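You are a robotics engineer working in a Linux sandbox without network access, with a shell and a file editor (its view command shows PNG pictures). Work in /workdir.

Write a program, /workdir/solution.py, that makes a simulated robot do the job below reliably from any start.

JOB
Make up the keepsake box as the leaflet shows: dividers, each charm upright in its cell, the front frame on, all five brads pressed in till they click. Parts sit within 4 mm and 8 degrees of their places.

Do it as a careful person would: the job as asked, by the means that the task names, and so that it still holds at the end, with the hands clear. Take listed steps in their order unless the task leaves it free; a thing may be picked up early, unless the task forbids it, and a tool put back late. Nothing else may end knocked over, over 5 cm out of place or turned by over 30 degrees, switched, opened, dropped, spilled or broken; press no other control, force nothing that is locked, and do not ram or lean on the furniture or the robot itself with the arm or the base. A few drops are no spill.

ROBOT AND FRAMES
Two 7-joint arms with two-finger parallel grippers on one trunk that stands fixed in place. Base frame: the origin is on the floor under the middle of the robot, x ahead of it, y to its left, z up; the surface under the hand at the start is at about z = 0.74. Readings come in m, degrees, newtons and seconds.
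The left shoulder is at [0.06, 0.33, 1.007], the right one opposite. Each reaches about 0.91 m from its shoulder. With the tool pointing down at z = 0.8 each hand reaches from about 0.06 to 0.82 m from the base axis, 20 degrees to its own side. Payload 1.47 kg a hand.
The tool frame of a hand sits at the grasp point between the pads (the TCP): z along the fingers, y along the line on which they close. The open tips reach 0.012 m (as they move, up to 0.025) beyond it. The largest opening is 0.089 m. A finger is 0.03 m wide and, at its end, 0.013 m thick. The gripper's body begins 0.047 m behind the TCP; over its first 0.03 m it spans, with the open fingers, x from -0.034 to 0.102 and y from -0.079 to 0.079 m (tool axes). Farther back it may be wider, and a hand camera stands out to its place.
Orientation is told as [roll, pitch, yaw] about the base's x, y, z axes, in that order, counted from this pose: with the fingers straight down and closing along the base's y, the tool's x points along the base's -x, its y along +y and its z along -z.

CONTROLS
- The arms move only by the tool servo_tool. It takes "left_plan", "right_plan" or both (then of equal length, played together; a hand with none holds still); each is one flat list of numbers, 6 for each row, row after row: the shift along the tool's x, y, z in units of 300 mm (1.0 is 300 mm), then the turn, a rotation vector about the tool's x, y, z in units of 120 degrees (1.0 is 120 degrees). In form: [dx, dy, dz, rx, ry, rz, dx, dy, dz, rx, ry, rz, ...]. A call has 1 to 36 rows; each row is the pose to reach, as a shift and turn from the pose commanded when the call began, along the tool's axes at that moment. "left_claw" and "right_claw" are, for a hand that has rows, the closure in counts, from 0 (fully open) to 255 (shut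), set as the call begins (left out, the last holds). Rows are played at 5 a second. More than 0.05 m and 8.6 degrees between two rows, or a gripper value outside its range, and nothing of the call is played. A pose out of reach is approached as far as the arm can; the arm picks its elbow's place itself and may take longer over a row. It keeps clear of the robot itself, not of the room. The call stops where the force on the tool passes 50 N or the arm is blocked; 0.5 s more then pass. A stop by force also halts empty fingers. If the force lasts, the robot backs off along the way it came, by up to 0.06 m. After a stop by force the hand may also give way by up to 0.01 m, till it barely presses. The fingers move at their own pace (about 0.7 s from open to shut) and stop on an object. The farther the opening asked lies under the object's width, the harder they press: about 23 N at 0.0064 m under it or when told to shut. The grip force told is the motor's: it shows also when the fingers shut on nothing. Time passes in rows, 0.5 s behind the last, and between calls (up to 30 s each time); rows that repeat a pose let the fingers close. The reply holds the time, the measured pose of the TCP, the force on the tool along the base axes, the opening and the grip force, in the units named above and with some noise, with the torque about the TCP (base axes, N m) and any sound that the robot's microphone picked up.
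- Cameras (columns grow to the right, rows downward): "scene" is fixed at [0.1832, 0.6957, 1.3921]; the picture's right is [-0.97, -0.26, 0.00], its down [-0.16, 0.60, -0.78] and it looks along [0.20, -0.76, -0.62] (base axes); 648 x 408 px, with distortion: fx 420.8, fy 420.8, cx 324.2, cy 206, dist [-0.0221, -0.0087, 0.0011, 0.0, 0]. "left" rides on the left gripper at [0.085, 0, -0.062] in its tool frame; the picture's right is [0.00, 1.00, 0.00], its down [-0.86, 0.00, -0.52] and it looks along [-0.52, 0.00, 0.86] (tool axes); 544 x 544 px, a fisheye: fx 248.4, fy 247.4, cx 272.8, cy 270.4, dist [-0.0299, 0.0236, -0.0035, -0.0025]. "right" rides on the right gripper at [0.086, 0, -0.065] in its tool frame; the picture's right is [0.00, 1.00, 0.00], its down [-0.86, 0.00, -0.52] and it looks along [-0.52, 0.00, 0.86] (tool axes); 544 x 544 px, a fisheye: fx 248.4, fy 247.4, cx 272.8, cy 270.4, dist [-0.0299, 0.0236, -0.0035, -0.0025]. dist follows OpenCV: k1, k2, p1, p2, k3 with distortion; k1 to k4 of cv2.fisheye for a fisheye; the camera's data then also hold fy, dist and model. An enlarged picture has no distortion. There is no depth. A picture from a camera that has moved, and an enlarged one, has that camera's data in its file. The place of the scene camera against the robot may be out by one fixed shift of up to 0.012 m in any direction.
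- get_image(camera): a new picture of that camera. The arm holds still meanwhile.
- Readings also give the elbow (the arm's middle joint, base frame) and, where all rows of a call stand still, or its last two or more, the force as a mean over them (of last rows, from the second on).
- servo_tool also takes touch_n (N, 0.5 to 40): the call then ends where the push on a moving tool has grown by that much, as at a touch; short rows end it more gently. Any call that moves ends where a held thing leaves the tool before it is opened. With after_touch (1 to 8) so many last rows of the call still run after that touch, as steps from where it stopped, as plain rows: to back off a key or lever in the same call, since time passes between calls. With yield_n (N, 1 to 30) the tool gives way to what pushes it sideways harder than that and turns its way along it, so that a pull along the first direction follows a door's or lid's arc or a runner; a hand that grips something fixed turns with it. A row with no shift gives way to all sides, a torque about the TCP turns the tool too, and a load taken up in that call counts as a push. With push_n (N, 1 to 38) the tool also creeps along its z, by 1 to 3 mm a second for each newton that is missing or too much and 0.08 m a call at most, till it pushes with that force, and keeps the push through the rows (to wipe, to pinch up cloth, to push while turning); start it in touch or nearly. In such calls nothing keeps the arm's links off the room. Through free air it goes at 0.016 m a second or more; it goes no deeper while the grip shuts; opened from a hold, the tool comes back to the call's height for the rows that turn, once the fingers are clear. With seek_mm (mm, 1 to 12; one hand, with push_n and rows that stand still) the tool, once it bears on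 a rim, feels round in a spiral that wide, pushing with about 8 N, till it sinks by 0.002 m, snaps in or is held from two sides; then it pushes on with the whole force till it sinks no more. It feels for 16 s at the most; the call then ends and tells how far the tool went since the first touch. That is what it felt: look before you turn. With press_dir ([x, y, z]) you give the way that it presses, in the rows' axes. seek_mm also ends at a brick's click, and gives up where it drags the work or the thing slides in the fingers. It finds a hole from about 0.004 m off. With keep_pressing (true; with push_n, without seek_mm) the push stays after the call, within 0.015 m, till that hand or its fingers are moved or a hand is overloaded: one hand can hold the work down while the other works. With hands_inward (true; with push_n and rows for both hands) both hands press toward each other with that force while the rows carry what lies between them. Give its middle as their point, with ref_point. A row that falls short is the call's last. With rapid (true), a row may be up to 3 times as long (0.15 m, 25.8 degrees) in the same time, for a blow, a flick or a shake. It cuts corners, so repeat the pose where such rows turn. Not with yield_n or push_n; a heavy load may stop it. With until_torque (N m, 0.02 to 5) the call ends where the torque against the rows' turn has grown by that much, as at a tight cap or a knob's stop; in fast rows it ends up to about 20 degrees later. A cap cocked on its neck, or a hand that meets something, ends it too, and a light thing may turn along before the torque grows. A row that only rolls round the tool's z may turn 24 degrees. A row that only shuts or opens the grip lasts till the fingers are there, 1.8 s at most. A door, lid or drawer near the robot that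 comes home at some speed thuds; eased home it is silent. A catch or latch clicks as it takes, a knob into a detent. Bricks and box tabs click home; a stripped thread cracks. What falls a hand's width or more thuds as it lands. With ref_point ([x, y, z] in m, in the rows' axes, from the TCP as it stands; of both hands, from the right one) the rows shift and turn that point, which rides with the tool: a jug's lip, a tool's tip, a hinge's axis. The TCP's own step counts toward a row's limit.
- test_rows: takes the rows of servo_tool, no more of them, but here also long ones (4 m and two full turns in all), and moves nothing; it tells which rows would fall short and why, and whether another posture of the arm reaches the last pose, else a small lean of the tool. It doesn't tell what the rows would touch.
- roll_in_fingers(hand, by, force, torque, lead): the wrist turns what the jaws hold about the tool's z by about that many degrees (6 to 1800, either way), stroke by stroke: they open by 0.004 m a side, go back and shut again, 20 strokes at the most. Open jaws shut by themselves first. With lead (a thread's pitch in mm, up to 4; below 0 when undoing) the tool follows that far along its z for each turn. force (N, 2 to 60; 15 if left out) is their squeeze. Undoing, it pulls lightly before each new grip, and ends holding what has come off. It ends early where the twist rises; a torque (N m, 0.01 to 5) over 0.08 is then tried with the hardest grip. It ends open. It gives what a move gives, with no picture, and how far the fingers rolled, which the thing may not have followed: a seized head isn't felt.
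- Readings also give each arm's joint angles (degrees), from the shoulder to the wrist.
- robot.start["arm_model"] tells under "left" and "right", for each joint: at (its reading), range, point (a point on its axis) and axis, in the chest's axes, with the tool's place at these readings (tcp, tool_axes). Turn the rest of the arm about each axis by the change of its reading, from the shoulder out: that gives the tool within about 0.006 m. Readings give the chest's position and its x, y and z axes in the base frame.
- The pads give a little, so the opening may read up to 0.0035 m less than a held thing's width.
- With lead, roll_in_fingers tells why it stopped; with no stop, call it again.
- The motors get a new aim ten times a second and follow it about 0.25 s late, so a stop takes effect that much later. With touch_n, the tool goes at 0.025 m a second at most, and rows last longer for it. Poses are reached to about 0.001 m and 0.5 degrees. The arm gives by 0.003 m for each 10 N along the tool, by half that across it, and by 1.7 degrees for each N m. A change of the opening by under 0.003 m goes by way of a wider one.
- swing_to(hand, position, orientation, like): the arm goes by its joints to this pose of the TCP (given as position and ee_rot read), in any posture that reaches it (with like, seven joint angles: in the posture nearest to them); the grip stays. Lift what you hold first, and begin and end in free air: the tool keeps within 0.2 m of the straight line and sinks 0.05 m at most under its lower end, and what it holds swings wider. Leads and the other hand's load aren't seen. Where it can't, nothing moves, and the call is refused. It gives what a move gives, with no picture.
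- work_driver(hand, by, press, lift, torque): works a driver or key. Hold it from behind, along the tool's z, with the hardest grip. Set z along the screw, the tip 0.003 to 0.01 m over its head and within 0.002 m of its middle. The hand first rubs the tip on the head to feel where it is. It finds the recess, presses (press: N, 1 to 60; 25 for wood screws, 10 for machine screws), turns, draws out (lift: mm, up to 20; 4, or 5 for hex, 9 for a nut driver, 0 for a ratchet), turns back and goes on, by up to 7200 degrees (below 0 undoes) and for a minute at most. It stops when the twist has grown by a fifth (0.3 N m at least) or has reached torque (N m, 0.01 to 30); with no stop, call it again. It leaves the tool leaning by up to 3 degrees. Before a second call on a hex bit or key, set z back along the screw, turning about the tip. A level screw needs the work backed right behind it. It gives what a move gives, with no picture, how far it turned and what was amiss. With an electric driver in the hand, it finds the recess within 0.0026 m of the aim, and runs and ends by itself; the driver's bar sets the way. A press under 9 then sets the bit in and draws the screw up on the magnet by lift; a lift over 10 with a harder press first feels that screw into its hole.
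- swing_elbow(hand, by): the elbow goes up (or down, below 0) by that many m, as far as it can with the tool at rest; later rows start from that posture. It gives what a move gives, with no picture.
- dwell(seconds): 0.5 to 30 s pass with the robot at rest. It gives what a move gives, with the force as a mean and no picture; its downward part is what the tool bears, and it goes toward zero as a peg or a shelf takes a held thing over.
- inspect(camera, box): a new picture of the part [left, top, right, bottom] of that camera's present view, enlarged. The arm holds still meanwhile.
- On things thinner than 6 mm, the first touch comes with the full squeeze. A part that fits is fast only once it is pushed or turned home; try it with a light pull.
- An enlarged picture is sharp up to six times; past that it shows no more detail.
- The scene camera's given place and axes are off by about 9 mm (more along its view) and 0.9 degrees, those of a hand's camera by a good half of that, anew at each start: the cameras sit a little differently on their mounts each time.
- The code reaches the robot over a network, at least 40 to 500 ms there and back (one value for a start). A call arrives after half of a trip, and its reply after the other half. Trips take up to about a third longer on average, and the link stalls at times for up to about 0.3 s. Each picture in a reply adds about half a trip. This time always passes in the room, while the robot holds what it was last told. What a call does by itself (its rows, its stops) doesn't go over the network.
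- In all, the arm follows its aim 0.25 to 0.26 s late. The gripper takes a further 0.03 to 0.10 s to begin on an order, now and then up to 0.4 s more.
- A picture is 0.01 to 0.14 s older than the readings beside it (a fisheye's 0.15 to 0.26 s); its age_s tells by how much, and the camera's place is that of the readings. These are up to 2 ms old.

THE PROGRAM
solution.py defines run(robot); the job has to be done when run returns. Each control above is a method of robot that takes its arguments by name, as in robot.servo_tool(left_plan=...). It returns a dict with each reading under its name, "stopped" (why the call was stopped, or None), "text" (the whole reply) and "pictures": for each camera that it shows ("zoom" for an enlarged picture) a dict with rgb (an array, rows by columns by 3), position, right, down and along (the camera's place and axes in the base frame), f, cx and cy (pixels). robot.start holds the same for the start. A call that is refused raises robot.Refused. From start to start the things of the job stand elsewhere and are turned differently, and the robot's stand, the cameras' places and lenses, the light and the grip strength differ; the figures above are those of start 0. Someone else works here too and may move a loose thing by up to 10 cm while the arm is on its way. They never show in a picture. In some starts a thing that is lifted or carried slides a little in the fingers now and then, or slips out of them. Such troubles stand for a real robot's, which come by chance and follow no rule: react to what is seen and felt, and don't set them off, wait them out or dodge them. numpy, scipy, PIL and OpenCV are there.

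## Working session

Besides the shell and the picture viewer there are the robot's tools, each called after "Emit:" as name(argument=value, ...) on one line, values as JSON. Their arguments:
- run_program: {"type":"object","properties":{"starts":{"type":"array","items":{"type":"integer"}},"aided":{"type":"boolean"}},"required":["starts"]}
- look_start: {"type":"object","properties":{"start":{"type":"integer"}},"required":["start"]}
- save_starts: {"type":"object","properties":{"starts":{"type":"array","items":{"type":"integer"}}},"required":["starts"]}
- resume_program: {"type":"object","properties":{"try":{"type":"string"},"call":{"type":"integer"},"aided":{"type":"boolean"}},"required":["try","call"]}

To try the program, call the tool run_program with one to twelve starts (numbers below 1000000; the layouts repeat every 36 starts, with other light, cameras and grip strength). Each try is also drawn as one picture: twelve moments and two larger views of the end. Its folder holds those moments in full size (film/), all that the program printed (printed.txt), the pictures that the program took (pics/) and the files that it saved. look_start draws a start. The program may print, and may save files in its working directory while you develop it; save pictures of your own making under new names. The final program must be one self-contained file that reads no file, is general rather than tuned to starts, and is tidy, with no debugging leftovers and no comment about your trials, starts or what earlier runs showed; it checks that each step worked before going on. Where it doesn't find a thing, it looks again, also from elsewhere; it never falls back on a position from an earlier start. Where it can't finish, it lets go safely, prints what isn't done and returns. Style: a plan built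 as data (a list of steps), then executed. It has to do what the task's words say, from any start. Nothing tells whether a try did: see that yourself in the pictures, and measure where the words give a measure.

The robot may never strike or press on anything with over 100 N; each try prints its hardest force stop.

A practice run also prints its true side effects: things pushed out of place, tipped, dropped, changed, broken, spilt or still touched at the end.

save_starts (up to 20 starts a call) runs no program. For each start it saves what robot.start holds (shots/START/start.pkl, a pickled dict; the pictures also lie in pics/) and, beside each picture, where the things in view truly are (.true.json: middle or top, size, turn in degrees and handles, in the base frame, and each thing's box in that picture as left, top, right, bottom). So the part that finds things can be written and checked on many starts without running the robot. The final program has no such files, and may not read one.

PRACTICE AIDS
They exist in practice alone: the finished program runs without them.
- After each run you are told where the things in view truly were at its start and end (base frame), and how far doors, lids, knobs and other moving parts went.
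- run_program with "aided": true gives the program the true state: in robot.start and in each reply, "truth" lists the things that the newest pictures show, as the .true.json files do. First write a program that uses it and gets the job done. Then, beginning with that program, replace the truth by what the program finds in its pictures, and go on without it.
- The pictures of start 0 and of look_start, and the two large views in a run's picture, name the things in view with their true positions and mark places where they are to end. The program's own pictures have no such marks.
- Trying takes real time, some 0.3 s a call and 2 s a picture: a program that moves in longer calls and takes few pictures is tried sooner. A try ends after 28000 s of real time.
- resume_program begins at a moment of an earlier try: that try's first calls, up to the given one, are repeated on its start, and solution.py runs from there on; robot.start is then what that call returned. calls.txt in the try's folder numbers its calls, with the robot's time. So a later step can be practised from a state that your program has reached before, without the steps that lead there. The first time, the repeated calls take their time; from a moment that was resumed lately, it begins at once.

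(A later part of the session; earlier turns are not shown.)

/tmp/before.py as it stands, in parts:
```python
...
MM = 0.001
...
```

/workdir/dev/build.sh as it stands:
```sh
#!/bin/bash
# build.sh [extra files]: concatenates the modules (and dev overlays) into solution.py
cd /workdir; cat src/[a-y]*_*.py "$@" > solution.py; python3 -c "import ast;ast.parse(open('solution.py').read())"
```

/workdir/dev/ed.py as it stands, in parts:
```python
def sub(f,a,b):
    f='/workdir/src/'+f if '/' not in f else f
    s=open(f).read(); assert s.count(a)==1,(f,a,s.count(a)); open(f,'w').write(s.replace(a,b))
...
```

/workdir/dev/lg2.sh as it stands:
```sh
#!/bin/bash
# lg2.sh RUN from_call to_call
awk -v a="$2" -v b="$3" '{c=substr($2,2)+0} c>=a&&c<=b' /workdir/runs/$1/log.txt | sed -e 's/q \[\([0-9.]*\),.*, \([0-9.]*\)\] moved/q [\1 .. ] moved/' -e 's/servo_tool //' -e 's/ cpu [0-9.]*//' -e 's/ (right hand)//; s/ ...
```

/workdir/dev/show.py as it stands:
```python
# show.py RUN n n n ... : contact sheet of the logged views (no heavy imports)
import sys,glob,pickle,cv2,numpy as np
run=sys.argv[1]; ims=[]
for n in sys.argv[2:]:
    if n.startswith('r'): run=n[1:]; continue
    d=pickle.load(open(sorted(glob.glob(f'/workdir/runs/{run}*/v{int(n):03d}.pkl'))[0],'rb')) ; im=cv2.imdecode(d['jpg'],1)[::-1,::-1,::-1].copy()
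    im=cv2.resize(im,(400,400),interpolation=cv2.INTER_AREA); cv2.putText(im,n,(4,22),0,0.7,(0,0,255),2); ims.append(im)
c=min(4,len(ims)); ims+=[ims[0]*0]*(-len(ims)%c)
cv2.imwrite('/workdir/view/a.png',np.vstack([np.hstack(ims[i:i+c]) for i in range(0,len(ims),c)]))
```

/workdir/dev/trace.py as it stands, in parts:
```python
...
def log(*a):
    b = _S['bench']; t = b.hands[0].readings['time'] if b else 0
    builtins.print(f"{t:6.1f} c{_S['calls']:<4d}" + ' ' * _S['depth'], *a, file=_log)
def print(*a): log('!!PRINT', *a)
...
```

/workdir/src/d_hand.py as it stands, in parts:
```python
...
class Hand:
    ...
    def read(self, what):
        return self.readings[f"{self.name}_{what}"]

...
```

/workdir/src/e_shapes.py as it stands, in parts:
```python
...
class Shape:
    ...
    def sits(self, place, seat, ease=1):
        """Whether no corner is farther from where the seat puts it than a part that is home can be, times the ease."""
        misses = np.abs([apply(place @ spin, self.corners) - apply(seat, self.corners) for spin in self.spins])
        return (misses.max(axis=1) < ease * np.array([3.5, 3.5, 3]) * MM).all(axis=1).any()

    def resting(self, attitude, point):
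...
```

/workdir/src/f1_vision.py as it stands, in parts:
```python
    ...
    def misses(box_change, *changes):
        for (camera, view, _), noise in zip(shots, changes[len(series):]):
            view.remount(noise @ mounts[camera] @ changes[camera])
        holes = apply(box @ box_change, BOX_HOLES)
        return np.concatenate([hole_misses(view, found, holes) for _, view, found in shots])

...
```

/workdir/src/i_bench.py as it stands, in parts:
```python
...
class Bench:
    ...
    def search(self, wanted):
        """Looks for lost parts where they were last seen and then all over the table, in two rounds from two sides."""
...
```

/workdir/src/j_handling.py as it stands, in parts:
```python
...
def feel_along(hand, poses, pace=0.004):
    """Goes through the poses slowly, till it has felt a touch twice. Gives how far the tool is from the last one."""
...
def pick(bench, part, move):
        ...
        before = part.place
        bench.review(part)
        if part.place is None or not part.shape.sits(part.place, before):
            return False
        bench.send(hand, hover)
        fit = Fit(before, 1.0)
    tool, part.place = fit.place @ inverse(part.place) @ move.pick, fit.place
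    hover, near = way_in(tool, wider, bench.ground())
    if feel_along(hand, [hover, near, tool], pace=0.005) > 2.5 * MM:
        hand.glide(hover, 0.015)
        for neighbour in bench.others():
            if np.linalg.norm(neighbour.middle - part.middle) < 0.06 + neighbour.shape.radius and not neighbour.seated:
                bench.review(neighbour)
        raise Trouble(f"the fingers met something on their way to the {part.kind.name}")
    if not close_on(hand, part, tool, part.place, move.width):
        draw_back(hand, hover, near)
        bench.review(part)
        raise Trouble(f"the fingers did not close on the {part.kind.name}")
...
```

```bash
cd /workdir; cat dev/load.py | head -60; python3 - <<'E'
import glob,re,collections,numpy as np
for kind in ('long divider','short divider'):
    zs=[]
    for d in sorted(glob.glob('runs/02[128]_start*')):
        z=[]
        for l in open(d+'/log.txt'):
            m=re.search(r'(=fit|homefit) %s v.* q ([\d.]+) \(([-\d.]+) ([-\d.]+) ([-\d.]+) h([-\d.]+) l([-\d.]+)'%kind,l)
            if m and m[1]=='=fit' and abs(float(m[3]))<30 and abs(float(m[4]))<32 and float(m[7])<5 and float(m[2])>0.5: z.append(float(m[5]))
        zs+=z
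        if z and (max(z)>6.4 or min(z)<3.6): print(d,kind,z)
    print(kind,len(zs),np.percentile(zs,[0,5,25,50,75,95,100]))
E
```

```text
import os; os.environ['OMP_NUM_THREADS']='1'
import glob,pickle,time,sys,json
exec(compile(''.join(open(f).read() for f in sorted(glob.glob('/workdir/src/[a-y]*_*.py'))),'ALL','exec'))
sys.path.insert(0,'/workdir/dev')
from sheet2 import truth,org
np.set_printoptions(precision=4,suppress=True,linewidth=170)
class Fake: pass
def rawview(path,mount=None,white=None):
    d=pickle.load(open(path,'rb')); p=d['picture']
    if mount is None: mount=inverse(d['tool'])@pose(p['position'],Rotation.from_matrix(np.array([p['right'],p['down'],p['along']]).T).as_matrix())@d['mount']
    v=View(p,d['tool'],mount,np.full(3,200.) if white is None else white,[b.moved(d['tool']) for b in hand_blocks(d['opening'])]); v.meta=d
    return v
def loadview(path):
    d,n=os.path.split(path); h='left' if n.startswith(('left','frame','strip','short','leaf')) else 'right'
    cal=pickle.load(open(f'{d}/{h}_calB.pk','rb'))
    return rawview(path,cal['mount'],cal.get('white'))
DATA=sorted(glob.glob('/workdir/runs/01[12]_start*'),key=lambda d:int(d.split('start')[-1]))
def num(d): return int(d.split('start')[-1])
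def truebox(s): o=org(truth(s)); return shift(0.438+o[0],0.005+o[1],0.749)
CH=['blue snowflake','yellow balloon','green bird','pink cat','red heart','cream birdcage','teal key','purple flower','orange camera']
def tpose(t,shape):
    R=turn('z',t['yaw']+90+(90 if shape is SHORT else 0))
    return pose(t['centre'])@R@pose(-shape.middle-(np.array([0,0,1*MM]) if len(shape.trimmings) else 0))
def overlay(kind,view,place,tag='',colour=(0,255,0)):
    im=view.rgb.copy()
    if place is not None:
        p,a,o,c=edge_marks(kind,view,place,1*MM)
        for q,oo,cc in zip(view.project(p),o,c):
            cv2.circle(im,tuple(np.round(q*8).astype(int).tolist()),9,colour if abs(oo)<0.5*MM and cc>.25 else (255,0,255),-1,cv2.LINE_AA,3)
    im=im[::-1,::-1].copy(); cv2.putText(im,tag,(4,26),0,0.9,(255,0,0),2); return im
def sheet(ims,cols=4,scale=0.7,out='/workdir/view/a.png'):
    ims=[cv2.resize(i,None,fx=scale,fy=scale,interpolation=cv2.INTER_AREA) for i in ims]
    ims+=[ims[0]*0]*(-len(ims)%cols)
    cv2.imwrite(out,np.vstack([np.hstack(ims[i:i+cols]) for i in range(0,len(ims),cols)])[...,::-1])

def groundof(s): return [x.moved(truebox(s)) for x in (*FURNITURE,LEAFLET.moved(LEAFLET_FOOT))]+BOX.blocks(truebox(s))

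def rv(run,n):
    d=pickle.load(open(sorted(glob.glob(f'/workdir/runs/{run}*/v{n:03d}.pkl'))[0],'rb')); p=dict(d['picture'],rgb=cv2.imdecode(d['jpg'],1))
    v=View(p,d['tool'],d['mount'],d['white'],[b.moved(d['tool']) for b in hand_blocks(d['opening'])]); v.meta=d; v.n=n; return v
def benchof(v):
    b=Bench.__new__(Bench); b.parts=[Part(k,p,seated=s) for k,p,s in zip(KIT,v.meta['parts'],v.meta['seated'])]; b.box,b.home=v.meta['box'],v.meta['home']; b.frame=b.parts[0]; b.leaflet=LEAFLET.moved(v.meta.get('leaflet',LEAFLET_FOOT)); return b
def rel(v,p):
    e=inverse(v.meta['box'])@p; return '(%.1f %.1f %.1f h%.1f l%.1f)'%(*(e[:3,3]*1000),heading(e),lean(e))
def fullbench(run,n):
    """a bench with arms, as at view n"""
    v=rv(run,n); st=pickle.load(open(sorted(glob.glob(f'/workdir/runs/{run}*/s0000.pkl'))[0],'rb')); r=Fake(); r.start=st['start']
    b=Bench(r); b.box,b.home=v.meta['box'],v.meta['home']; b.active=b.hands[v.meta['hand']=='right']; b.leaflet=LEAFLET.moved(v.meta.get('leaflet',LEAFLET_FOOT))
    for p,pl,s in zip(b.parts,v.meta['parts'],v.meta['seated']): p.place,p.seated=pl,s
    return v,b
runs/021_start14 long divider [6.2, 5.0, 7.4, 7.8, 7.4, 7.4, 7.4, 7.4, 7.4]
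runs/022_start108 long divider [7.9, 7.9, 8.2, 7.8, 6.3]
runs/022_start113 long divider [6.5, 6.5]
runs/022_start117 long divider [6.6, 6.5]
runs/022_start120 long divider [7.3, 5.6]
runs/028_start142 long divider [6.2, 6.5]
long divider 82 [5.    5.    5.2   5.7   6.375 7.78  8.2  ]
runs/021_start1 short divider [5.8, 5.0, 7.5, 5.7]
runs/021_start14 short divider [5.0, 5.6, 6.8, 7.6, 5.3, 5.0, 6.5, 7.6, 8.0, 5.4]
runs/021_start27 short divider [6.6, 5.8, 5.8, 5.9, 6.0, 6.3]
runs/021_start34 short divider [7.5, 7.4]
runs/021_start35 short divider [5.3, 5.1, 6.7, 5.9, 5.0]
runs/021_start8 short divider [5.1, 5.7, 5.8, 7.0, 5.8, 5.1]
runs/022_start108 short divider [7.3, 7.2]
runs/022_start113 short divider [6.5, 5.6]
runs/022_start117 short divider [6.1, 6.8]
runs/022_start118 short divider [5.0, 6.5]
runs/028_start131 short divider [7.9, 8.1, 6.8]
runs/028_start132 short divider [5.9, 5.7, 6.8]
short divider 98 [5.    5.    5.125 5.7   6.275 7.515 8.1  ]
```

```bash
cd /workdir; python3 dev/show.py 028_start131 71 72 77 78 79 83 84; grep -n 'homefit.*divider' runs/028_start131/log.txt | cut -c1-120; grep 'calibrate' runs/028_start131/log.txt
```

```text
332: 775.6 c394   homefit long divider v131 q 0.78 (-24.6 -0.4 5.5 h0.0 l0.0)
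333: 775.6 c394   homefit long divider v131 q 0.63 (24.4 0.6 5.8 h0.2 l0.0)
334: 775.6 c394   homefit short divider v131 q 0.68 (-0.0 -28.0 7.0 h-0.2 l0.0)
335: 775.6 c394   homefit short divider v131 q 0.67 (-0.3 29.0 6.8 h-0.2 l0.0)
  59.6 c32    =calibrate box [0.5379 0.0053 0.7488] -0.02 mounts [array([ 82.1768,   0.8265, -68.4663]), array([ 73.7905,   3.1961, -55.9999])] cpu 13.3
```

View /workdir/view/a.png

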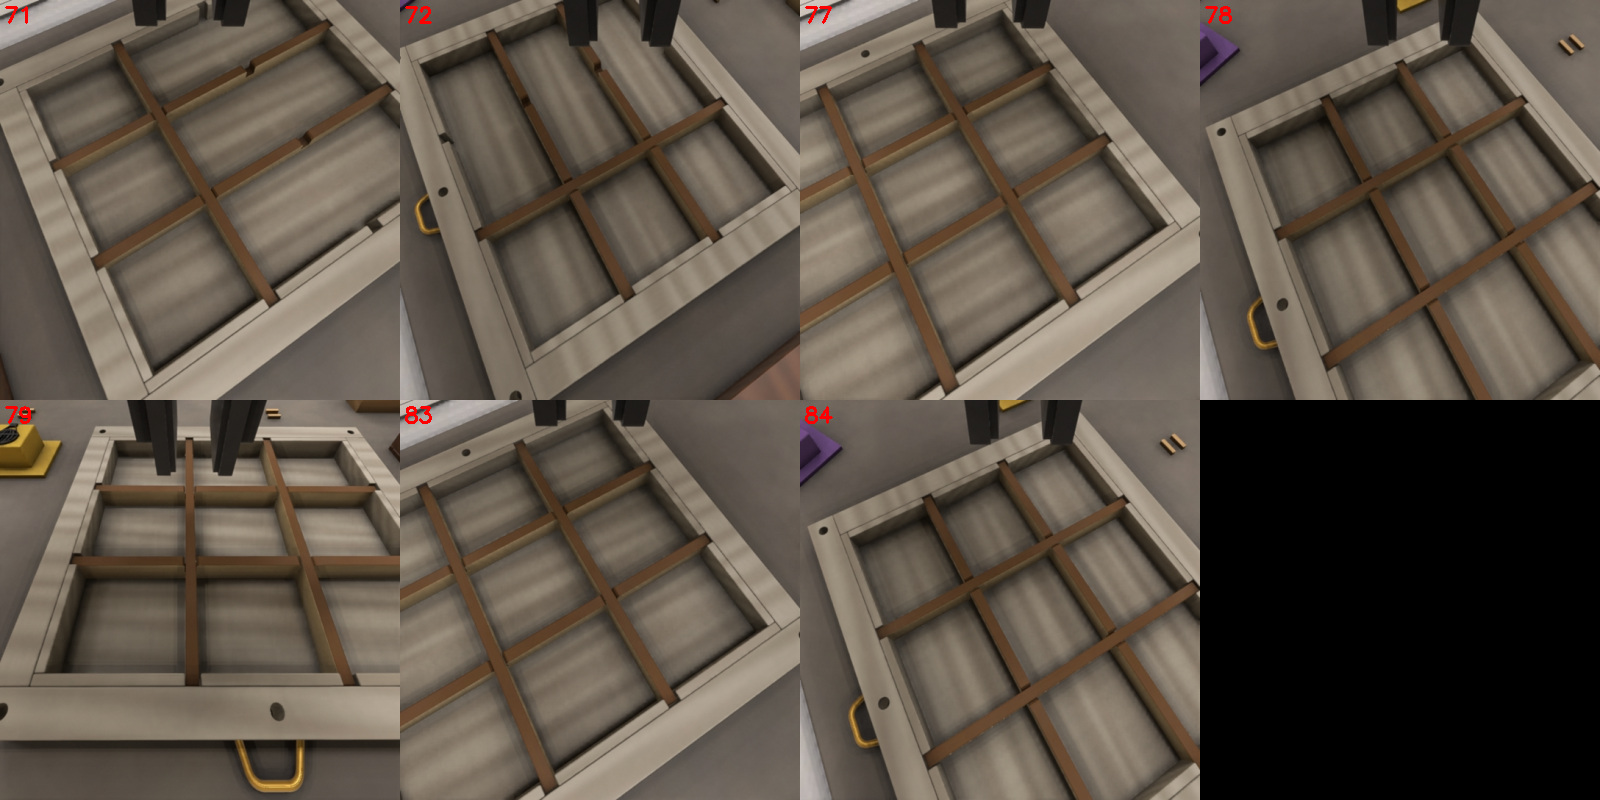

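```bash
cd /workdir; cat runs/02[128]_start*/log.txt | grep '!!PRINT' | sed -e 's/.*!!PRINT [^:]*: //' -e 's/the \(long\|short\) divider/X/; s/the [a-z]* charm/X/; s/the [a-z]* brad/X/; s/the front frame/X/' | sort | uniq -c | sort -rn; for f in runs/02[128]_start*/log.txt; do grep -B6 'met something' $f | grep -E 'touch_n|met some' | cut -c1-170 | sed "s|^|${f:5:12} |"; done
```

```text
     35 X slipped out of the fingers
     11 the fingertips cannot be set on X
     11 the fingers did not close on X
      7 the right hand did not get to where it was sent (None)
      6 the fingers met something on their way to X
      6 X is nowhere to be seen
      4 out of place: short divider
      4 X does not sit right
      3 X does not go into its place
      2 X has not come to its place
      1 the right hand did not get to where it was sent
      1 the left hand did not get to where it was sent (None)
      1 the left hand did not get hold of X
      1 out of place: short divider, short divider
      1 out of place: long divider
      1 out of place: key charm
      1 near right brad, check the whole box
      1 far right brad, near left brad, near right brad, check the whole box
      1 far long divider, check the whole box, clear the hands
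021_start29/  486.0 c276      > r servo_tool {'touch_n': 4.0} tool (13.3 -233.2 41.4 h78.0 l0.1) w 35.9 F [0.5, 0.0, -0.3]  []
021_start29/  508.2 c295  !!PRINT bird charm: the fingers met something on their way to the bird charm
021_start4/l  755.5 c399      > r servo_tool {'touch_n': 4.0} tool (-77.6 207.3 44.4 h89.7 l14.7) w 32.0 F [-0.3, 0.2, 0.2] row 12 (right hand): TOUCH []
021_start4/l  756.6 c400      > r servo_tool {'touch_n': 4.0} tool (-77.2 207.2 44.4 h89.7 l14.6) w 32.0 F [0.3, -0.3, 0.4] row 2 (right hand): TOUCH []
021_start4/l  765.1 c407  !!PRINT front frame: the fingers met something on their way to the front frame
022_start108 1658.8 c733      > l servo_tool {'touch_n': 4.0} tool (17.1 182.8 44.7 h-178.4 l44.9) w 27.0 F [0.8, 0.2, 0.1] row 13 (left hand): TOUCH []
022_start108 1660.0 c734      > l servo_tool {'touch_n': 4.0} tool (17.3 182.8 42.5 h-178.4 l44.9) w 27.0 F [-0.2, 0.4, -0.5] row 2 (left hand): TOUCH []
022_start108 1669.5 c741  !!PRINT far left brad: the fingers met something on their way to the brass brad
022_start117  648.1 c303      > r servo_tool {'touch_n': 4.0} tool (71.4 -238.1 39.5 h144.1 l0.4) w 36.1 F [0.6, -0.7, -0.2]  []
022_start117  665.1 c316  !!PRINT heart charm: the fingers met something on their way to the heart charm
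028_start117  734.5 c325      > r servo_tool {'touch_n': 4.0} tool (62.4 -240.0 40.8 h142.9 l0.1) w 36.0 F [-0.1, -0.1, 0.3]  []
028_start117  743.7 c332  !!PRINT heart charm: the fingers met something on their way to the heart charm
028_start117  756.3 c337      > r servo_tool {'touch_n': 4.0} tool (66.0 -241.8 41.4 h-126.7 l0.2) w 36.0 F [0.2, -0.2, 0.4]  []
028_start117  765.6 c344  !!PRINT heart charm: the fingers met something on their way to the heart charm
```

```bash
cd /workdir; dev/lg2.sh 028_start119 196 450 | grep -v '^c[0-9]* cand\|move_box' | cut -c1-150
```

```text
c196 =fit long divider v[79, 80] q 0.85 (-24.5 0.2 5.0 h0.1 l0.0)
c196 install #### left short divider
c196 =next_move left cost 1.7 w 5 slant 0->0 final True goal (-0.0 28.5 5.0 h0.0 l0.0) tip [0.  0.  3.5]
c196 pick short divider (-139.0 -0.2 0.0 h90.0 l0.0)
c200 hoverfit v81 q 0.91 (-138.8 -0.1 -0.0 h90.0 l0.0)
c201 > l {t4.0} tool (-139.5 0.3 28.3 h90.0 l0.1) w 14.1 F [0.7, -0.5, -0.3]  []
c203 > l {} tool (-139.0 -0.1 82.5 h90.0 l0.1) w 0.1 F [0.5, 0.2, -0.6] row 8: the held thing left the tool []
c203 !!PRINT left short divider: the short divider slipped out of the fingers
c204 install #### left short divider
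c206 sweep left (-139.0 -0.1 0.0 h0.0 l0.0) keen False v82
c208 =fit short divider v[83] q 0.88 (-132.9 0.4 1.8 h89.9 l3.5)
c208 =sweep ['short divider']
c214 =fit short divider v[84, 85] q 0.90 (-140.3 -0.4 1.6 h90.1 l30.0)
c214 =next_move left cost 4.8 w 5 slant 30->0 final True goal (-0.0 28.5 5.0 h0.0 l0.0) tip [ 0.  0. 11.]
c214 pick short divider (-140.3 -0.4 1.6 h90.1 l30.0)
c218 hoverfit v86 q 0.92 (-140.2 -0.3 1.6 h89.9 l30.0)
c219 > l {t4.0} tool (-122.5 -0.9 32.5 h90.0 l30.1) w 14.0 F [-0.7, -0.4, -0.1]  []
c228 =fit short divider v[87, 88] q 0.93 (-140.3 -0.6 1.6 h90.1 l30.0)
c228 !!PRINT left short divider: the fingers did not close on the short divider
c228 install #### left short divider
c228 =next_move left cost 5.5 w 5 slant 30->0 final True goal (-0.0 28.5 5.0 h0.0 l0.0) tip [ 0.  0. 11.]
c234 =fit short divider v[89, 90] q 0.90 (-140.4 -0.7 1.6 h90.0 l30.0)
c234 drag 
c238 > l {t4.0} tool (-136.0 -0.2 46.7 h90.1 l0.1) w 0.0 F [0.4, -0.3, 1.1]  []
c239 > l {t1.5} tool (-135.2 0.3 38.0 h90.1 l0.1) w 0.0 F [0.8, 0.2, 0.8] row 11: TOUCH []
c240 > l {p2.5} tool (-145.1 -5.8 38.5 h90.2 l0.1) w 0.0 F [0.9, 1.4, 2.8]  []
c241 > l {p2.5} tool (-156.0 -11.2 37.1 h90.1 l0.1) w 0.0 F [0.0, 0.4, -0.3]  []
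c242 > l {p2.5} tool (-166.3 -16.9 32.6 h90.1 l0.1) w 0.0 F [-1.6, 0.0, -0.2]  []
c245 sweep left (-166.3 -16.9 0.0 h0.0 l0.0) keen False v91
c247 =fit short divider v[92] q 0.92 (-144.0 -2.0 1.9 h90.0 l3.1)
c247 =sweep ['short divider']
c253 =fit short divider v[93, 94] q 0.94 (-137.3 -2.9 1.4 h-89.9 l32.4)
c253 =next_move None
c259 =fit short divider v[95, 96] q 0.93 (-137.5 -3.0 1.4 h-90.0 l32.4)
c259 drag 
c263 > l {t4.0} tool (-143.1 -1.8 46.1 h-90.0 l0.1) w 0.0 F [0.2, 0.0, 0.0]  []
c264 > l {t1.5} tool (-143.1 -1.6 37.8 h-90.0 l0.1) w 0.0 F [0.5, -0.4, 0.2] row 11: TOUCH []
c265 > l {p2.5} tool (-157.3 6.5 34.2 h-90.1 l0.1) w 0.0 F [-1.3, 1.1, -0.6]  []
c266 > l {p2.5} tool (-169.2 13.9 29.2 h-90.0 l0.1) w 0.0 F [2.3, 1.1, 1.0]  []
c269 sweep left (-169.2 13.9 0.0 h0.0 l0.0) keen False v97
c271 =fit short divider v[98] q 0.87 (-136.2 -2.7 7.5 h-89.9 l90.0)
c271 =sweep ['short divider']
c277 =fit short divider v[99, 100] q 0.78 (-136.6 -3.2 5.7 h-90.0 l84.2)
c277 =next_move left cost 8.5 PASS w 14 slant 6->45 final False goal (-103.4 3.3 71.8 h45.0 l45.0) tip [24.8 -2.5  7. ]
c277 pick short divider (-136.6 -3.2 5.7 h-90.0 l84.2)
c281 hoverfit v101 q 0.82 (-136.6 -2.8 5.8 h-90.0 l84.2)
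c282 > l {t4.0} tool (-141.7 -26.8 29.1 h90.1 l5.8) w 21.9 F [-0.3, 0.9, -0.5]  []
c284 =pick True w 14.0
c284 hand_over 
c288 hold v103 q [0.66 .. ] moved [ 0.1  0.1 -0.7] [ 0.   0.1 -0. ]
c293 hoverfit v105 q 0.63 (-103.1 3.7 72.0 h44.9 l45.3)
c294 > r {t4.0} tool (-94.0 -18.0 93.6 h40.6 l45.9) w 16.8 F [0.7, 0.0, 0.5]  []
c304 hold v107 q [0.81] moved [-0.2  0.   0.1] [-0.   0.4 -0.2]
c305 > r {t4.0} tool (-9.3 29.1 62.9 h-0.4 l10.5) w 5.2 F [0.0, -0.4, 0.6]  []
c306 > r {t4.0} tool (-9.9 28.3 36.7 h-0.3 l10.5) w 5.2 F [1.6, 0.2, 0.4]  []
c315 =fit short divider v[109, 110] q 0.87 (3.2 28.6 5.1 h-0.0 l0.0)
c315 install #### right short divider
c315 =next_move right cost 1.7 w 5 slant 0->0 final True goal (-0.0 -28.5 5.0 h180.0 l0.0) tip [0.  0.  3.5]
c315 pick short divider (-181.7 -0.7 0.0 h90.0 l0.0)
c319 hoverfit v111 q 0.45 (-179.4 -0.7 0.0 h90.1 l0.1)
c325 =fit short divider v[112, 113] q 0.85 (-178.3 1.2 1.8 h-90.0 l45.0)
c325 =pick False w 14.1
c325 =next_move None
c331 =fit short divider v[114, 115] q 0.85 (-178.4 0.8 1.8 h-89.9 l45.0)
c331 drag 
c335 > r {t4.0} tool (-186.9 0.3 45.3 h-89.5 l0.3) w 0.0 F [0.3, -0.8, 0.0]  []
c336 > r {t1.5} tool (-186.9 0.3 37.5 h-89.5 l0.3) w 0.0 F [0.1, 1.0, 0.4] row 11: TOUCH []
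c337 > r {p2.5} tool (-172.2 -8.3 37.3 h-89.5 l0.3) w 0.0 F [-0.3, 0.7, 0.5]  []
c338 > r {p2.5} tool (-156.6 -16.3 35.1 h-89.5 l0.3) w 0.0 F [-0.6, 0.6, -0.1]  []
c341 sweep right (-156.6 -16.3 0.0 h0.1 l0.0) keen False v116
c343 =fit short divider v[117] q 0.92 (-175.5 -3.4 1.1 h90.1 l8.8)
c343 =sweep ['short divider']
c349 =fit short divider v[118, 119] q 0.93 (-182.4 -2.2 2.0 h90.2 l38.6)
c349 =next_move None
c355 =fit short divider v[120, 121] q 0.93 (-182.6 -2.3 1.7 h90.1 l38.6)
c355 drag 
c359 > r {t4.0} tool (-175.3 -1.6 45.6 h-89.5 l0.2) w 0.0 F [-0.4, -0.3, 0.2]  []
c360 > r {t1.5} tool (-175.3 -1.6 37.8 h-89.5 l0.2) w 0.0 F [0.0, -0.4, 0.5] row 11: TOUCH []
c361 > r {p2.5} tool (-192.4 -1.5 37.7 h-89.6 l0.3) w 0.0 F [0.3, -0.4, 2.3]  []
c362 > r {p2.5} tool (-210.4 -2.0 33.1 h-89.5 l0.2) w 0.0 F [0.6, 0.2, 0.3]  []
c365 sweep right (-210.4 -2.0 0.0 h0.1 l0.0) keen False v122
c367 =fit short divider v[123] q 0.91 (-178.2 -2.5 3.4 h-89.8 l52.8)
c367 =sweep ['short divider']
c373 =fit short divider v[124, 125] q 0.90 (-177.7 -2.1 3.4 h-89.8 l52.8)
c373 =next_move None
c379 =fit short divider v[126, 127] q 0.87 (-178.0 -2.4 2.3 h-89.8 l52.8)
c379 drag 
c383 > r {t4.0} tool (-187.1 -7.0 44.4 h-90.3 l0.1) w 0.0 F [0.2, -0.3, -0.4]  []
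c384 > r {t1.5} tool (-187.4 -6.2 37.3 h-90.3 l0.1) w 0.0 F [-0.4, -0.6, 0.2] row 10: TOUCH []
c385 > r {p2.5} tool (-172.4 2.0 38.6 h-90.1 l0.2) w 0.0 F [0.5, -1.4, -0.5]  []
c386 > r {p2.5} tool (-157.9 10.7 34.4 h-90.2 l0.1) w 0.0 F [-1.0, 0.4, -0.4]  []
c387 !!PRINT right short divider: the short divider has not come to its place
c387 install #### right short divider
c389 sweep right (-157.9 10.7 0.0 h0.1 l0.0) keen False v128
c391 =fit short divider v[129] q 0.91 (-175.3 4.6 0.3 h90.1 l2.8)
c391 =sweep ['short divider']
c397 =fit short divider v[130, 131] q 0.92 (-182.1 4.4 1.3 h90.1 l31.9)
c397 =next_move right cost 3.7 w 5 slant 32->0 final True goal (-0.0 -28.5 5.0 h180.0 l0.0) tip [ 0.  0. 11.]
c397 pick short divider (-182.1 4.4 1.3 h90.1 l31.9)
c401 hoverfit v132 q 0.87 (-181.7 4.7 1.3 h90.1 l31.9)
c402 > r {t4.0} tool (-163.2 4.6 32.3 h90.2 l32.0) w 14.0 F [0.3, -0.1, -0.2]  []
c411 =fit short divider v[133, 134] q 0.88 (-181.9 5.1 1.3 h90.0 l31.9)
c411 !!PRINT right short divider: the fingers did not close on the short divider
c411 install #### right short divider
c411 =next_move right cost 4.4 w 5 slant 32->0 final True goal (-0.0 -28.5 5.0 h180.0 l0.0) tip [ 0.  0. 11.]
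c411 pick short divider (-181.9 5.1 1.3 h90.0 l31.9)
c415 hoverfit v135 q 0.81 (-181.6 5.1 1.3 h90.0 l32.0)
c416 > r {t4.0} tool (-162.0 4.4 31.6 h89.9 l31.9) w 13.9 F [-0.1, 0.2, -0.2]  []
c425 =fit short divider v[136, 137] q 0.87 (-182.7 4.9 3.2 h90.0 l50.1)
c425 !!PRINT right short divider: the fingers did not close on the short divider
c425 install #### right short divider
c425 =next_move None
c431 =fit short divider v[138, 139] q 0.85 (-183.0 4.5 2.2 h90.0 l50.1)
c431 drag 
c435 > r {t4.0} tool (-174.4 2.6 45.4 h-89.9 l0.1) w 0.0 F [-0.5, 0.3, 0.5]  []
c436 > r {t1.5} tool (-174.0 2.9 37.3 h-89.9 l0.1) w 0.0 F [0.9, 0.2, 0.0] row 11: TOUCH []
c437 > r {p2.5} tool (-181.2 16.1 37.7 h-89.9 l0.2) w 0.0 F [1.3, -1.7, 2.1]  []
c438 > r {p2.5} tool (-189.8 29.3 38.3 h-89.8 l0.1) w 0.0 F [-0.3, -0.1, 0.9]  []
c439 > r {p2.5} tool (-197.2 42.8 34.3 h-89.9 l0.2) w 0.0 F [-0.1, 0.2, 0.6]  []
c440 > r {p2.5} tool (-205.0 56.0 27.9 h-89.8 l0.1) w 0.0 F [0.5, 0.8, 0.0]  []
c443 sweep right (-205.0 56.0 0.0 h0.1 l0.0) keen False v140
c445 =fit short divider v[141] q 0.95 (-179.4 13.1 2.0 h90.0 l4.1)
c445 =sweep ['short divider']
```

```bash
cd /workdir; dev/lg2.sh 028_start119 896 1084 | grep -v '^c[0-9]* cand\|move_box\|=sweep\|homefit' | cut -c1-150
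```

```text
c899 install #### near right brad
c899 =next_move left cost 15.2 w 4 slant 30->60 final False goal (3.6 175.7 9.0 h45.8 l90.0) tip [ 6.1603  0.     -2.6699]
c899 pick brass brad (-170.0 383.2 2.0 h56.6 l180.0)
c905 hoverfit v271 q 0.86 (-170.6 383.5 2.1 h74.3 l180.0)
c906 > l {t4.0} tool (-152.3 383.5 25.5 h-179.3 l30.0) w 12.9 F [-0.3, -0.3, 1.2]  []
c908 =pick True w 4.2
c909 > l {} tool (-65.6 314.3 81.7 h122.9 l40.8) w 0.0 F [0.2, -0.6, -0.9] row 10: the held thing left the tool []
c909 !!PRINT near right brad: the brass brad slipped out of the fingers
c910 install #### near right brad
c912 sweep left (-65.6 314.3 0.0 h0.8 l0.0) keen False v272
c914 =fit brass brad v[273] q 0.88 (-121.3 348.8 11.0 h-31.6 l180.0)
c920 =fit brass brad v[274, 275] q 0.82 (-121.0 347.9 12.3 h-26.6 l180.0)
c920 =next_move left cost 13.8 w 18 slant 30->60 final False goal (3.6 175.7 9.0 h135.8 l90.0) tip [-0.     -7.9103 10.799 ]
c920 pick brass brad (-121.0 347.9 12.3 h-26.6 l180.0)
c925 hoverfit v276 q 0.92 (-120.7 348.6 12.2 h-5.7 l180.0)
c926 > l {t4.0} tool (-121.1 369.2 22.9 h-88.6 l30.0) w 26.7 F [-0.8, 0.2, 0.4]  []
c928 =pick True w 18.0
c932 hold v277 q [0.78 .. ] moved [-0.   0.1  0.4] [-0.1  0.1  0. ]
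c933 > l {t4.0} tool (11.4 183.7 30.4 h46.1 l60.0) w 18.0 F [-0.2, 0.4, 2.8]  []
c941 =fit brass brad v[278, 279] q 0.82 (2.9 175.6 9.0 h135.3 l90.0)
c941 =next_move left cost 7.8 w 18 slant 0->0 final False goal (9.1 181.3 9.0 h-44.2 l90.0) tip [0.  3.  4.5]
c941 pick brass brad (2.9 175.6 9.0 h135.3 l90.0)
c945 hoverfit v280 q 0.90 (3.1 175.3 9.0 h135.3 l90.0)
c946 > l {t4.0} tool (-0.4 172.2 31.9 h-134.7 l0.3) w 26.7 F [0.1, 0.2, 0.2]  []
c948 =pick True w 17.5
c949 > l {} tool (4.1 176.2 86.6 h161.3 l0.5) w 0.0 F [0.9, 0.0, 0.8] row 10: the held thing left the tool []
c949 !!PRINT near right brad: the brass brad slipped out of the fingers
c950 install #### near right brad
c952 sweep left (4.1 176.2 0.0 h0.8 l0.0) keen False v281
c954 =fit brass brad v[282] q 0.88 (-2.3 173.4 11.0 h170.7 l180.0)
c960 =fit brass brad v[283, 284] q 0.86 (-2.2 173.3 11.9 h-105.2 l180.0)
c960 =next_move right cost 14.3 w 18 slant 60->30 final False goal (7.3 -181.5 9.0 h135.8 l90.0) tip [ 4.4541  4.4541 -3.4103]
c960 pick brass brad (-2.2 173.3 11.9 h-105.2 l180.0)
c966 hoverfit v285 q 0.76 (-2.5 173.6 11.9 h76.0 l180.0)
c967 > r {t4.0} tool (-13.8 184.1 27.9 h135.3 l60.0) w 26.4 F [-0.8, -0.7, -0.2]  []
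c969 =pick True w 17.9
c972 hold v286 q [0.56 .. ] moved [-0.2 -0.1  0.4] [-0.  10.2 -0.1]
c973 > r {t4.0} tool (26.2 -181.3 30.4 h-179.4 l40.1) w 17.7 F [-0.2, -1.0, -0.3] row 15: TOUCH []
c974 > r {t4.0} tool (26.3 -181.3 29.3 h-179.4 l39.9) w 17.7 F [0.2, -0.6, 0.0]  []
c982 =fit brass brad v[287, 288] q 0.78 (-7.8 -181.2 11.0 h11.8 l180.0)
c982 =next_move right cost 14.3 w 18 slant 60->30 final False goal (7.3 -181.5 9.0 h-74.2 l90.0) tip [-1.6303 -6.0844 -3.4103]
c982 pick brass brad (-7.8 -181.2 11.0 h11.8 l180.0)
c987 hoverfit v289 q 0.54 (-7.6 -181.3 11.0 h50.4 l180.0)
c993 =fit brass brad v[290, 291] q 0.81 (-7.4 -181.2 12.0 h54.2 l180.0)
c996 > r {t4.0} tool (-3.4 -196.9 25.9 h-73.8 l59.7) w 26.6 F [-1.4, 0.2, 0.0]  []
c998 =pick True w 17.5
c1001 hold v292 q [0.65 .. ] moved [-0.5 -0.3 -0.3] [0.1 9.8 0.2]
c1002 > r {t4.0} tool (24.6 -181.2 30.0 h-179.7 l39.8) w 17.5 F [0.0, 0.1, 0.5]  []
c1010 =fit brass brad v[293, 294] q 0.77 (-8.6 -181.3 11.0 h120.9 l180.0)
c1010 =next_move right cost 14.9 w 4 slant 30->60 final False goal (9.2 175.7 9.0 h105.8 l90.0) tip [ 5.3349  3.0801 -2.6699]
c1010 pick brass brad (-8.6 -181.3 11.0 h120.9 l180.0)
c1015 hoverfit v295 q 0.90 (-9.0 -180.8 11.1 h98.3 l180.0)
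c1016 > r {t4.0} tool (8.0 -189.9 35.6 h151.1 l30.1) w 12.6 F [0.4, 0.7, 0.2]  []
c1018 =pick True w 3.9
c1021 hold v296 q [0.59 .. ] moved [-1.  -0.1  0.2] [-0.1 -1.2  0. ]
c1022 > r {t4.0} tool (-8.8 192.5 28.8 h135.9 l61.1) w 3.9 F [-0.1, 0.4, 0.5]  []
c1030 =fit brass brad v[297, 298] q 0.78 (7.5 175.0 9.0 h106.1 l90.0)
c1030 =next_move right cost 7.8 w 18 slant 0->0 final False goal (9.1 181.3 9.0 h-164.2 l90.0) tip [-2.5981 -1.5     4.5   ]
c1030 pick brass brad (7.5 175.0 9.0 h106.1 l90.0)
c1034 hoverfit v299 q 0.86 (7.6 174.9 9.0 h106.0 l90.0)
c1035 > r {t4.0} tool (10.6 171.6 31.3 h136.1 l0.2) w 26.5 F [0.2, 0.0, -0.2]  []
c1037 =pick True w 18.1
c1040 hold v300 q [0.73 .. ] moved [-0.3 -0.1 -0.1] [ 0. -1.  0.]
c1041 > r {t4.0} tool (11.8 184.4 31.3 h-133.9 l1.3) w 18.1 F [-0.6, 0.4, -0.3]  []
c1049 =fit brass brad v[301, 302] q 0.81 (9.6 181.2 9.0 h-163.7 l90.0)
c1049 !!PRINT near right brad: the brass brad has not come to its place
c1049 install #### near right brad
c1049 =next_move left cost 6.6 w 18 slant 60->30 final True goal (-82.0 -94.0 34.0 h-165.0 l0.0) tip [ 5.5514  3.2051 -4.3971]
c1049 pick brass brad (9.6 181.2 9.0 h-163.7 l90.0)
c1055 hoverfit v303 q 0.90 (9.8 181.4 9.0 h-163.6 l90.0)
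c1056 > l {t4.0} tool (22.2 193.1 28.8 h46.3 l59.9) w 26.9 F [-0.2, 0.5, 1.0]  []
c1058 =pick True w 17.7
c1062 hold v305 q [0.79 .. ] moved [0.2 0.1 0.1] [ 0.1  2.4 -0.1]
c1063 > l {t4.0} tool (-95.6 -108.4 81.6 h44.9 l32.4) w 17.7 F [0.6, 0.4, -0.9]  []
c1064 > l {t4.0} tool (-95.3 -108.2 55.8 h44.9 l32.4) w 17.7 F [-0.1, -0.8, -0.4]  []
c1065 > l {t14} tool (-95.4 -108.8 54.5 h45.0 l32.5) w 17.7 F [-2.8, 0.0, 9.3]  []
c1069 press_home 
c1073 > l {t4.0} tool (-82.4 -93.4 76.2 h60.8 l0.2) w 0.0 F [0.1, -0.1, 0.7]  []
c1074 > l {t8} tool (-81.5 -94.4 68.9 h60.8 l0.2) w 0.0 F [-0.5, 0.5, 1.6] row 13: TOUCH ['heard: snap']
c1076 look_over #### check the whole box
c1082 clear_the_hands #### clear the hands
c1084 !!END pictures 309 done 26/26
```

```bash
cd /workdir; python3 - <<'E'
exec(open('/workdir/dev/ed.py').read())
sub('e_shapes.py','''        return (misses.max(axis=1) < ease * np.array([3.5, 3.5, 3]) * MM).all(axis=1).any()
''','''        limits = np.maximum(ease * np.array([3.5, 3.5, 3]) * MM, (0, 0, min(self.slack, 4.5 * MM)))
        return (misses.max(axis=1) < limits).all(axis=1).any()
''')
sub('j_handling.py','''    if feel_along(hand, [hover, near, tool], pace=0.005) > 2.5 * MM:
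''','''    miss = feel_along(hand, [hover, near, tool], pace=0.005)
    if miss > (2.5 if hand.readings["stopped"] else 4) * MM:
''')
E
grep -n "sits(" src/*.py | cut -c1-160; echo "" > /tmp/cfg.py; dev/build.sh dev/trace.py /tmp/cfg.py
```

```text
src/e_shapes.py:132:    def sits(self, place, seat, ease=1):
src/j_handling.py:62:        if part.place is None or not part.shape.sits(part.place, before):
src/k_job.py:71:    if fit.agreement <= bar or not part.shape.sits(fit.place, goal, ease):
src/k_job.py:76:        if distance < 0.015 and angle < 10 and part.shape.sits(part.place, bench.level(under) @ part.step.seat):
src/k_job.py:79:    part.seated = part.place is not None and part.shape.sits(part.place, goal, ease)
src/k_job.py:102:    if part.shape.sits(part.place, goal) and not part.stuck:
src/k_job.py:108:        if part.place is not None and part.shape.sits(part.place, before):
```

Emit:
run_program(starts=[134])

```text
start 134: the program ran to its end; ended at 1225 s after 560 calls; force stops 0; side effects: none; picture: runs/029_start134/film.png
truly, at the start (base frame, m): long divider middle [0.399, -0.28, 0.756], turned -90.0 degrees; long divider middle [0.357, -0.28, 0.756], turned -90.0 degrees; short divider middle [0.399, -0.045, 0.756], turned -90.0 degrees; short divider middle [0.357, -0.045, 0.756], turned -90.0 degrees; blue snowflake mount middle [0.584, -0.297, 0.762], turned -98.0 degrees; yellow balloon mount middle [0.705, -0.321, 0.753], turned 9.0 degrees; green bird mount middle [0.652, -0.419, 0.758], turned 2.0 degrees; pink cat mount middle [0.361, -0.417, 0.759], turned -120.0 degrees; red heart mount middle [0.615, -0.205, 0.762], turned -89.0 degrees; cream birdcage mount middle [0.465, -0.286, 0.762], turned -91.0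 degrees; teal key mount middle [0.58, -0.493, 0.753], turned -126.0 degrees; purple flower mount middle [0.516, -0.193, 0.762], turned 134.0 degrees; orange camera mount middle [0.486, -0.495, 0.753], turned 167.0 degrees; front frame middle [0.543, 0.198, 0.757], turned -90.0 degrees; brass brad middle [0.381, 0.29, 0.766], turned -90.0 degrees; brass brad middle [0.381, 0.243, 0.766], turned -90.0 degrees
truly, at the end (base frame, m): long divider middle [0.571, -0.045, 0.761], turned -90.0 degrees; long divider middle [0.522, -0.046, 0.761], turned 90.0 degrees; short divider middle [0.546, -0.017, 0.761], turned -180.0 degrees; short divider middle [0.547, -0.074, 0.761], turned 0.0 degrees; blue snowflake mount middle [0.594, 0.012, 0.767], turned 90.0 degrees; yellow balloon mount middle [0.596, -0.046, 0.767], turned -92.0 degrees; green bird mount middle [0.595, -0.102, 0.767], turned -90.0 degrees; pink cat mount middle [0.546, 0.011, 0.767], turned -90.0 degrees; red heart mount middle [0.548, -0.045, 0.767], turned -90.0 degrees; cream birdcage mount middle [0.548, -0.103, 0.767], turned -90.0 degrees; teal key mount middle [0.498, 0.012, 0.767], turned -90.0 degrees; purple flower mount middle [0.497, -0.047, 0.767], turned -89.0 degrees; orange camera mount middle [0.499, -0.104, 0.767], turned -90.0 degrees; front frame middle [0.547, -0.045, 0.774], turned -90.0 degrees; brass brad middle [0.465, -0.14, 0.779], turned 14.0 degrees; brass brad middle [0.464, 0.048, 0.779], turned 45.0 degrees
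```

View /workdir/runs/029_start134/film.png

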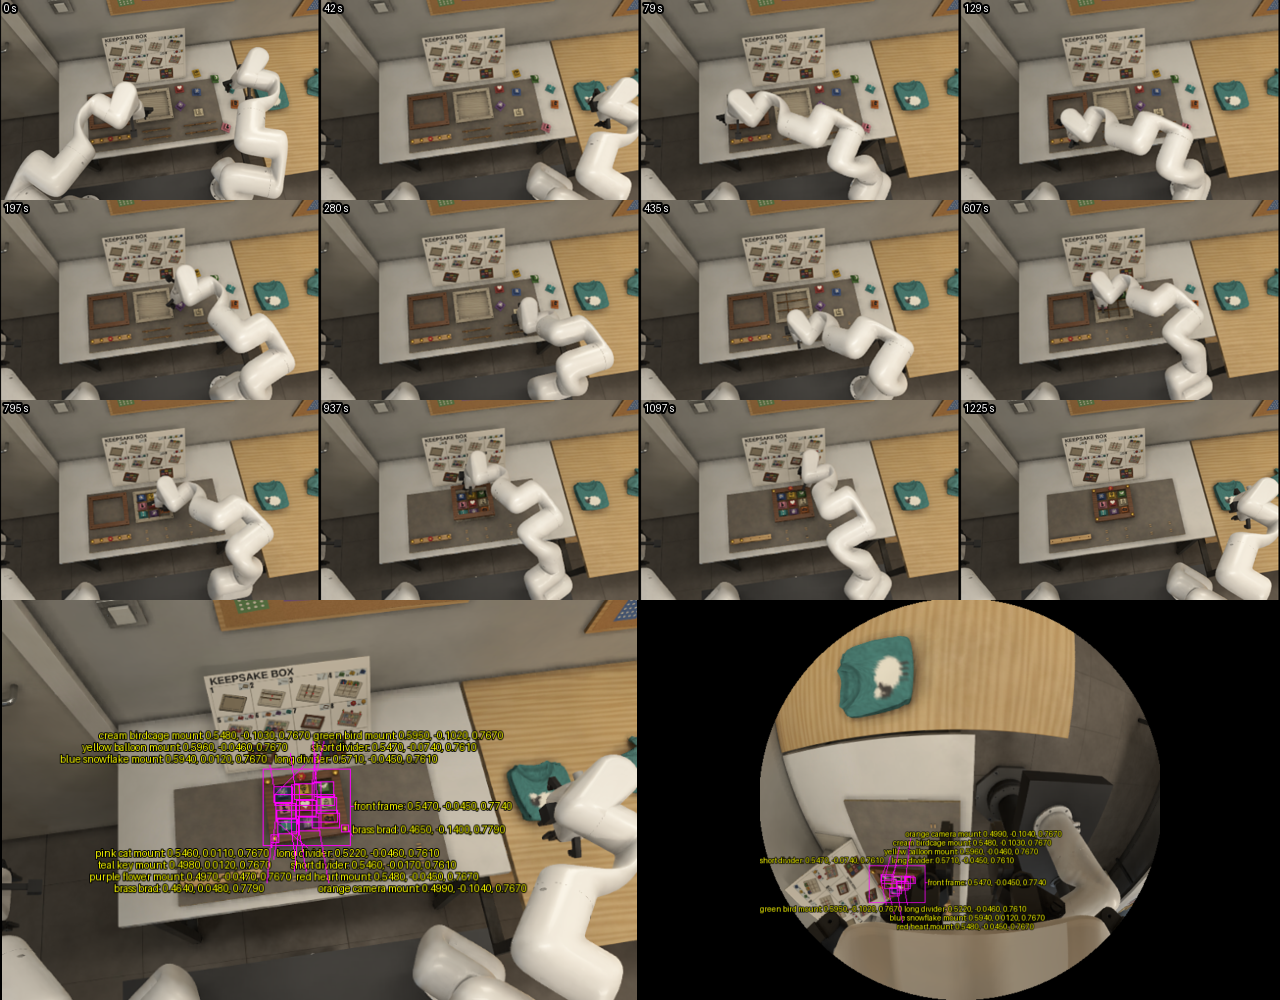

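```bash
cd /workdir; d=runs/029_start134; echo snaps $(grep -c snap $d/log.txt); grep '!!\| drag \|hand_over' $d/log.txt | cut -c1-170; grep 'move_box\|####' $d/log.txt | awk '/####/{s=$0} /move_box/{split($0,a,"[( ]+"); x=$0; sub(/.*\(/,"",x); split(x,b," "); if (b[1]*b[1]+b[2]*b[2]>2) print s" :: "$0}' | cut -c1-150
```

```text
snaps 5
 894.5 c415  !!PRINT front frame: the front frame does not sit right
 917.8 c428  !!PRINT front frame: the fingers met something on their way to the front frame
1224.6 c560  !!END cpu 293 pictures 175 done 26/26
 917.8 c428  install #### front frame ::  951.2 c445    move_box (6.1 -0.2 -0.0 h0.8 l0.0)
```

```bash
cd /workdir; dev/lg2.sh 029_start134 388 456 | cut -c1-150; grep -n '=fit front\|hoverfit\|hold v' runs/029_start134/log.txt | awk -F: '$1>300' | head -0
```

```text
c388 move_box (-0.3 0.1 0.0 h0.1 l0.0)
c388 homefit long divider v131 q 0.69 (-23.5 -0.1 6.9 h0.1 l0.0)
c388 homefit long divider v131 q 0.64 (25.2 0.1 7.9 h0.1 l0.0)
c388 homefit short divider v131 q 0.72 (-0.4 -28.8 5.0 h-0.1 l0.0)
c388 homefit short divider v131 q 0.69 (-1.2 28.4 5.0 h0.1 l0.0)
c388 homefit snowflake charm v131 q 0.69 (48.4 56.7 5.0 h-0.1 l0.0)
c388 homefit balloon charm v131 q 0.77 (49.2 0.9 5.0 h-0.2 l0.0)
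c388 homefit bird charm v131 q 0.70 (49.8 -56.9 5.0 h-0.0 l0.0)
c388 homefit cat charm v131 q 0.74 (-0.2 56.3 5.0 h0.0 l0.0)
c388 homefit heart charm v131 q 0.67 (1.5 0.4 5.0 h0.2 l0.0)
c388 homefit birdcage charm v131 q 0.72 (0.6 -57.8 5.0 h-0.3 l0.0)
c388 homefit key charm v131 q 0.64 (-48.7 57.2 6.0 h-0.1 l0.0)
c388 homefit flower charm v131 q 0.59 (-51.0 -1.1 5.0 h-0.1 l0.0)
c388 homefit camera charm v131 q 0.62 (-47.1 -55.9 6.9 h-1.1 l0.0)
c388 install #### front frame
c388 =next_move right cost 2.8 w 24 slant 15->15 final True goal (0.0 0.0 17.0 h0.0 l0.0) tip [-81.9    -27.7235   7.1022]
c388 pick front frame (3.8 242.7 0.1 h0.0 l0.0)
c392 hoverfit v132 q 0.95 (4.0 242.4 -0.3 h0.1 l0.8)
c393 > r {t4.0} tool (-78.1 208.0 31.6 h90.0 l14.7) w 32.1 F [-0.4, -0.8, -0.3]  []
c395 =pick True w 23.3
c399 hold v134 q [0.88] moved [-0.3 -0.2  0.6] [ 0.7 -0.2 -0. ]
c399 move_box (0.5 -0.4 0.0 h-0.1 l0.0)
c400 > r {t4.0} tool (-82.2 -34.9 76.8 h90.2 l15.0) w 23.3 F [-0.7, 0.0, -1.1]  []
c401 > r {t4.0} tool (-82.5 -35.4 53.5 h90.2 l15.0) w 23.3 F [-0.1, 0.2, -0.3] row 15: TOUCH []
c402 > r {t4.0} tool (-82.6 -35.5 53.4 h90.2 l15.0) w 23.3 F [0.7, -1.0, 1.3] row 3: TOUCH []
c403 > r {p3} tool (-83.2 -35.4 53.5 h90.0 l14.9) w 23.3 F [-1.5, 0.3, 4.8]  []
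c404 > r {t4.0} tool (-82.3 -35.6 53.5 h89.9 l14.9) w 23.3 F [0.0, 0.9, 0.8] row 3: TOUCH []
c405 > r {t4.0} tool (-82.2 -35.6 53.5 h90.0 l14.9) w 23.3 F [0.1, 0.1, 1.4] row 2: TOUCH []
c406 > r {p3} tool (-82.1 -34.6 50.0 h90.1 l15.0) w 23.3 F [-0.5, 1.7, 1.7]  []
c407 > r {t4.0} tool (-82.1 -35.0 49.5 h90.3 l14.9) w 23.3 F [0.4, 3.1, 1.4]  []
c415 =fit front frame v[135, 136] q 0.92 (1.1 0.3 19.1 h0.3 l1.6)
c415 !!PRINT front frame: the front frame does not sit right
c415 install #### front frame
c415 =next_move right cost 3.0 w 24 slant 15->15 final True goal (0.0 0.0 17.0 h0.0 l0.0) tip [ 81.9    -27.7235   7.1022]
c415 pick front frame (1.1 0.3 19.1 h0.3 l1.6)
c419 hoverfit v137 q 0.88 (1.2 0.4 19.0 h0.2 l1.9)
c420 > r {t4.0} tool (82.1 -33.4 57.5 h90.2 l15.2) w 32.0 F [-0.6, -1.1, 1.6] row 14: TOUCH []
c421 > r {t4.0} tool (82.3 -33.4 57.5 h90.2 l15.2) w 32.0 F [-0.1, 0.4, -0.2] row 2: TOUCH []
c428 =fit front frame v[138, 139] q 0.89 (0.8 0.5 18.6 h0.4 l1.8)
c428 !!PRINT front frame: the fingers met something on their way to the front frame
c428 install #### front frame
c428 =next_move right cost 2.9 w 24 slant 15->15 final True goal (0.0 0.0 17.0 h0.0 l0.0) tip [81.9    29.2765  7.1022]
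c428 pick front frame (0.8 0.5 18.6 h0.4 l1.8)
c432 hoverfit v140 q 0.93 (1.0 0.3 18.7 h0.4 l1.4)
c433 > r {t4.0} tool (81.8 23.9 52.5 h90.5 l14.9) w 32.0 F [0.4, 0.2, -0.5]  []
c435 =pick True w 23.7
c439 hold v142 q [0.77 .. ] moved [ 0.3  0.1 -0.3] [-0.4 -0.2  0.2]
c439 =box_in_place v141 False
c439 find_box 
c444 =spot_box 3.23
c445 move_box (6.1 -0.2 -0.0 h0.8 l0.0)
c451 hold v146 q [0.76 .. ] moved [0.2 0.1 0.1] [ 0.  -0.1  0. ]
c452 > r {t4.0} tool (81.6 23.9 75.8 h90.1 l14.9) w 23.7 F [0.9, 0.6, -1.6]  []
c453 > r {t4.0} tool (81.8 24.0 50.8 h89.8 l14.7) w 23.7 F [0.5, -0.6, -1.0]  []
```

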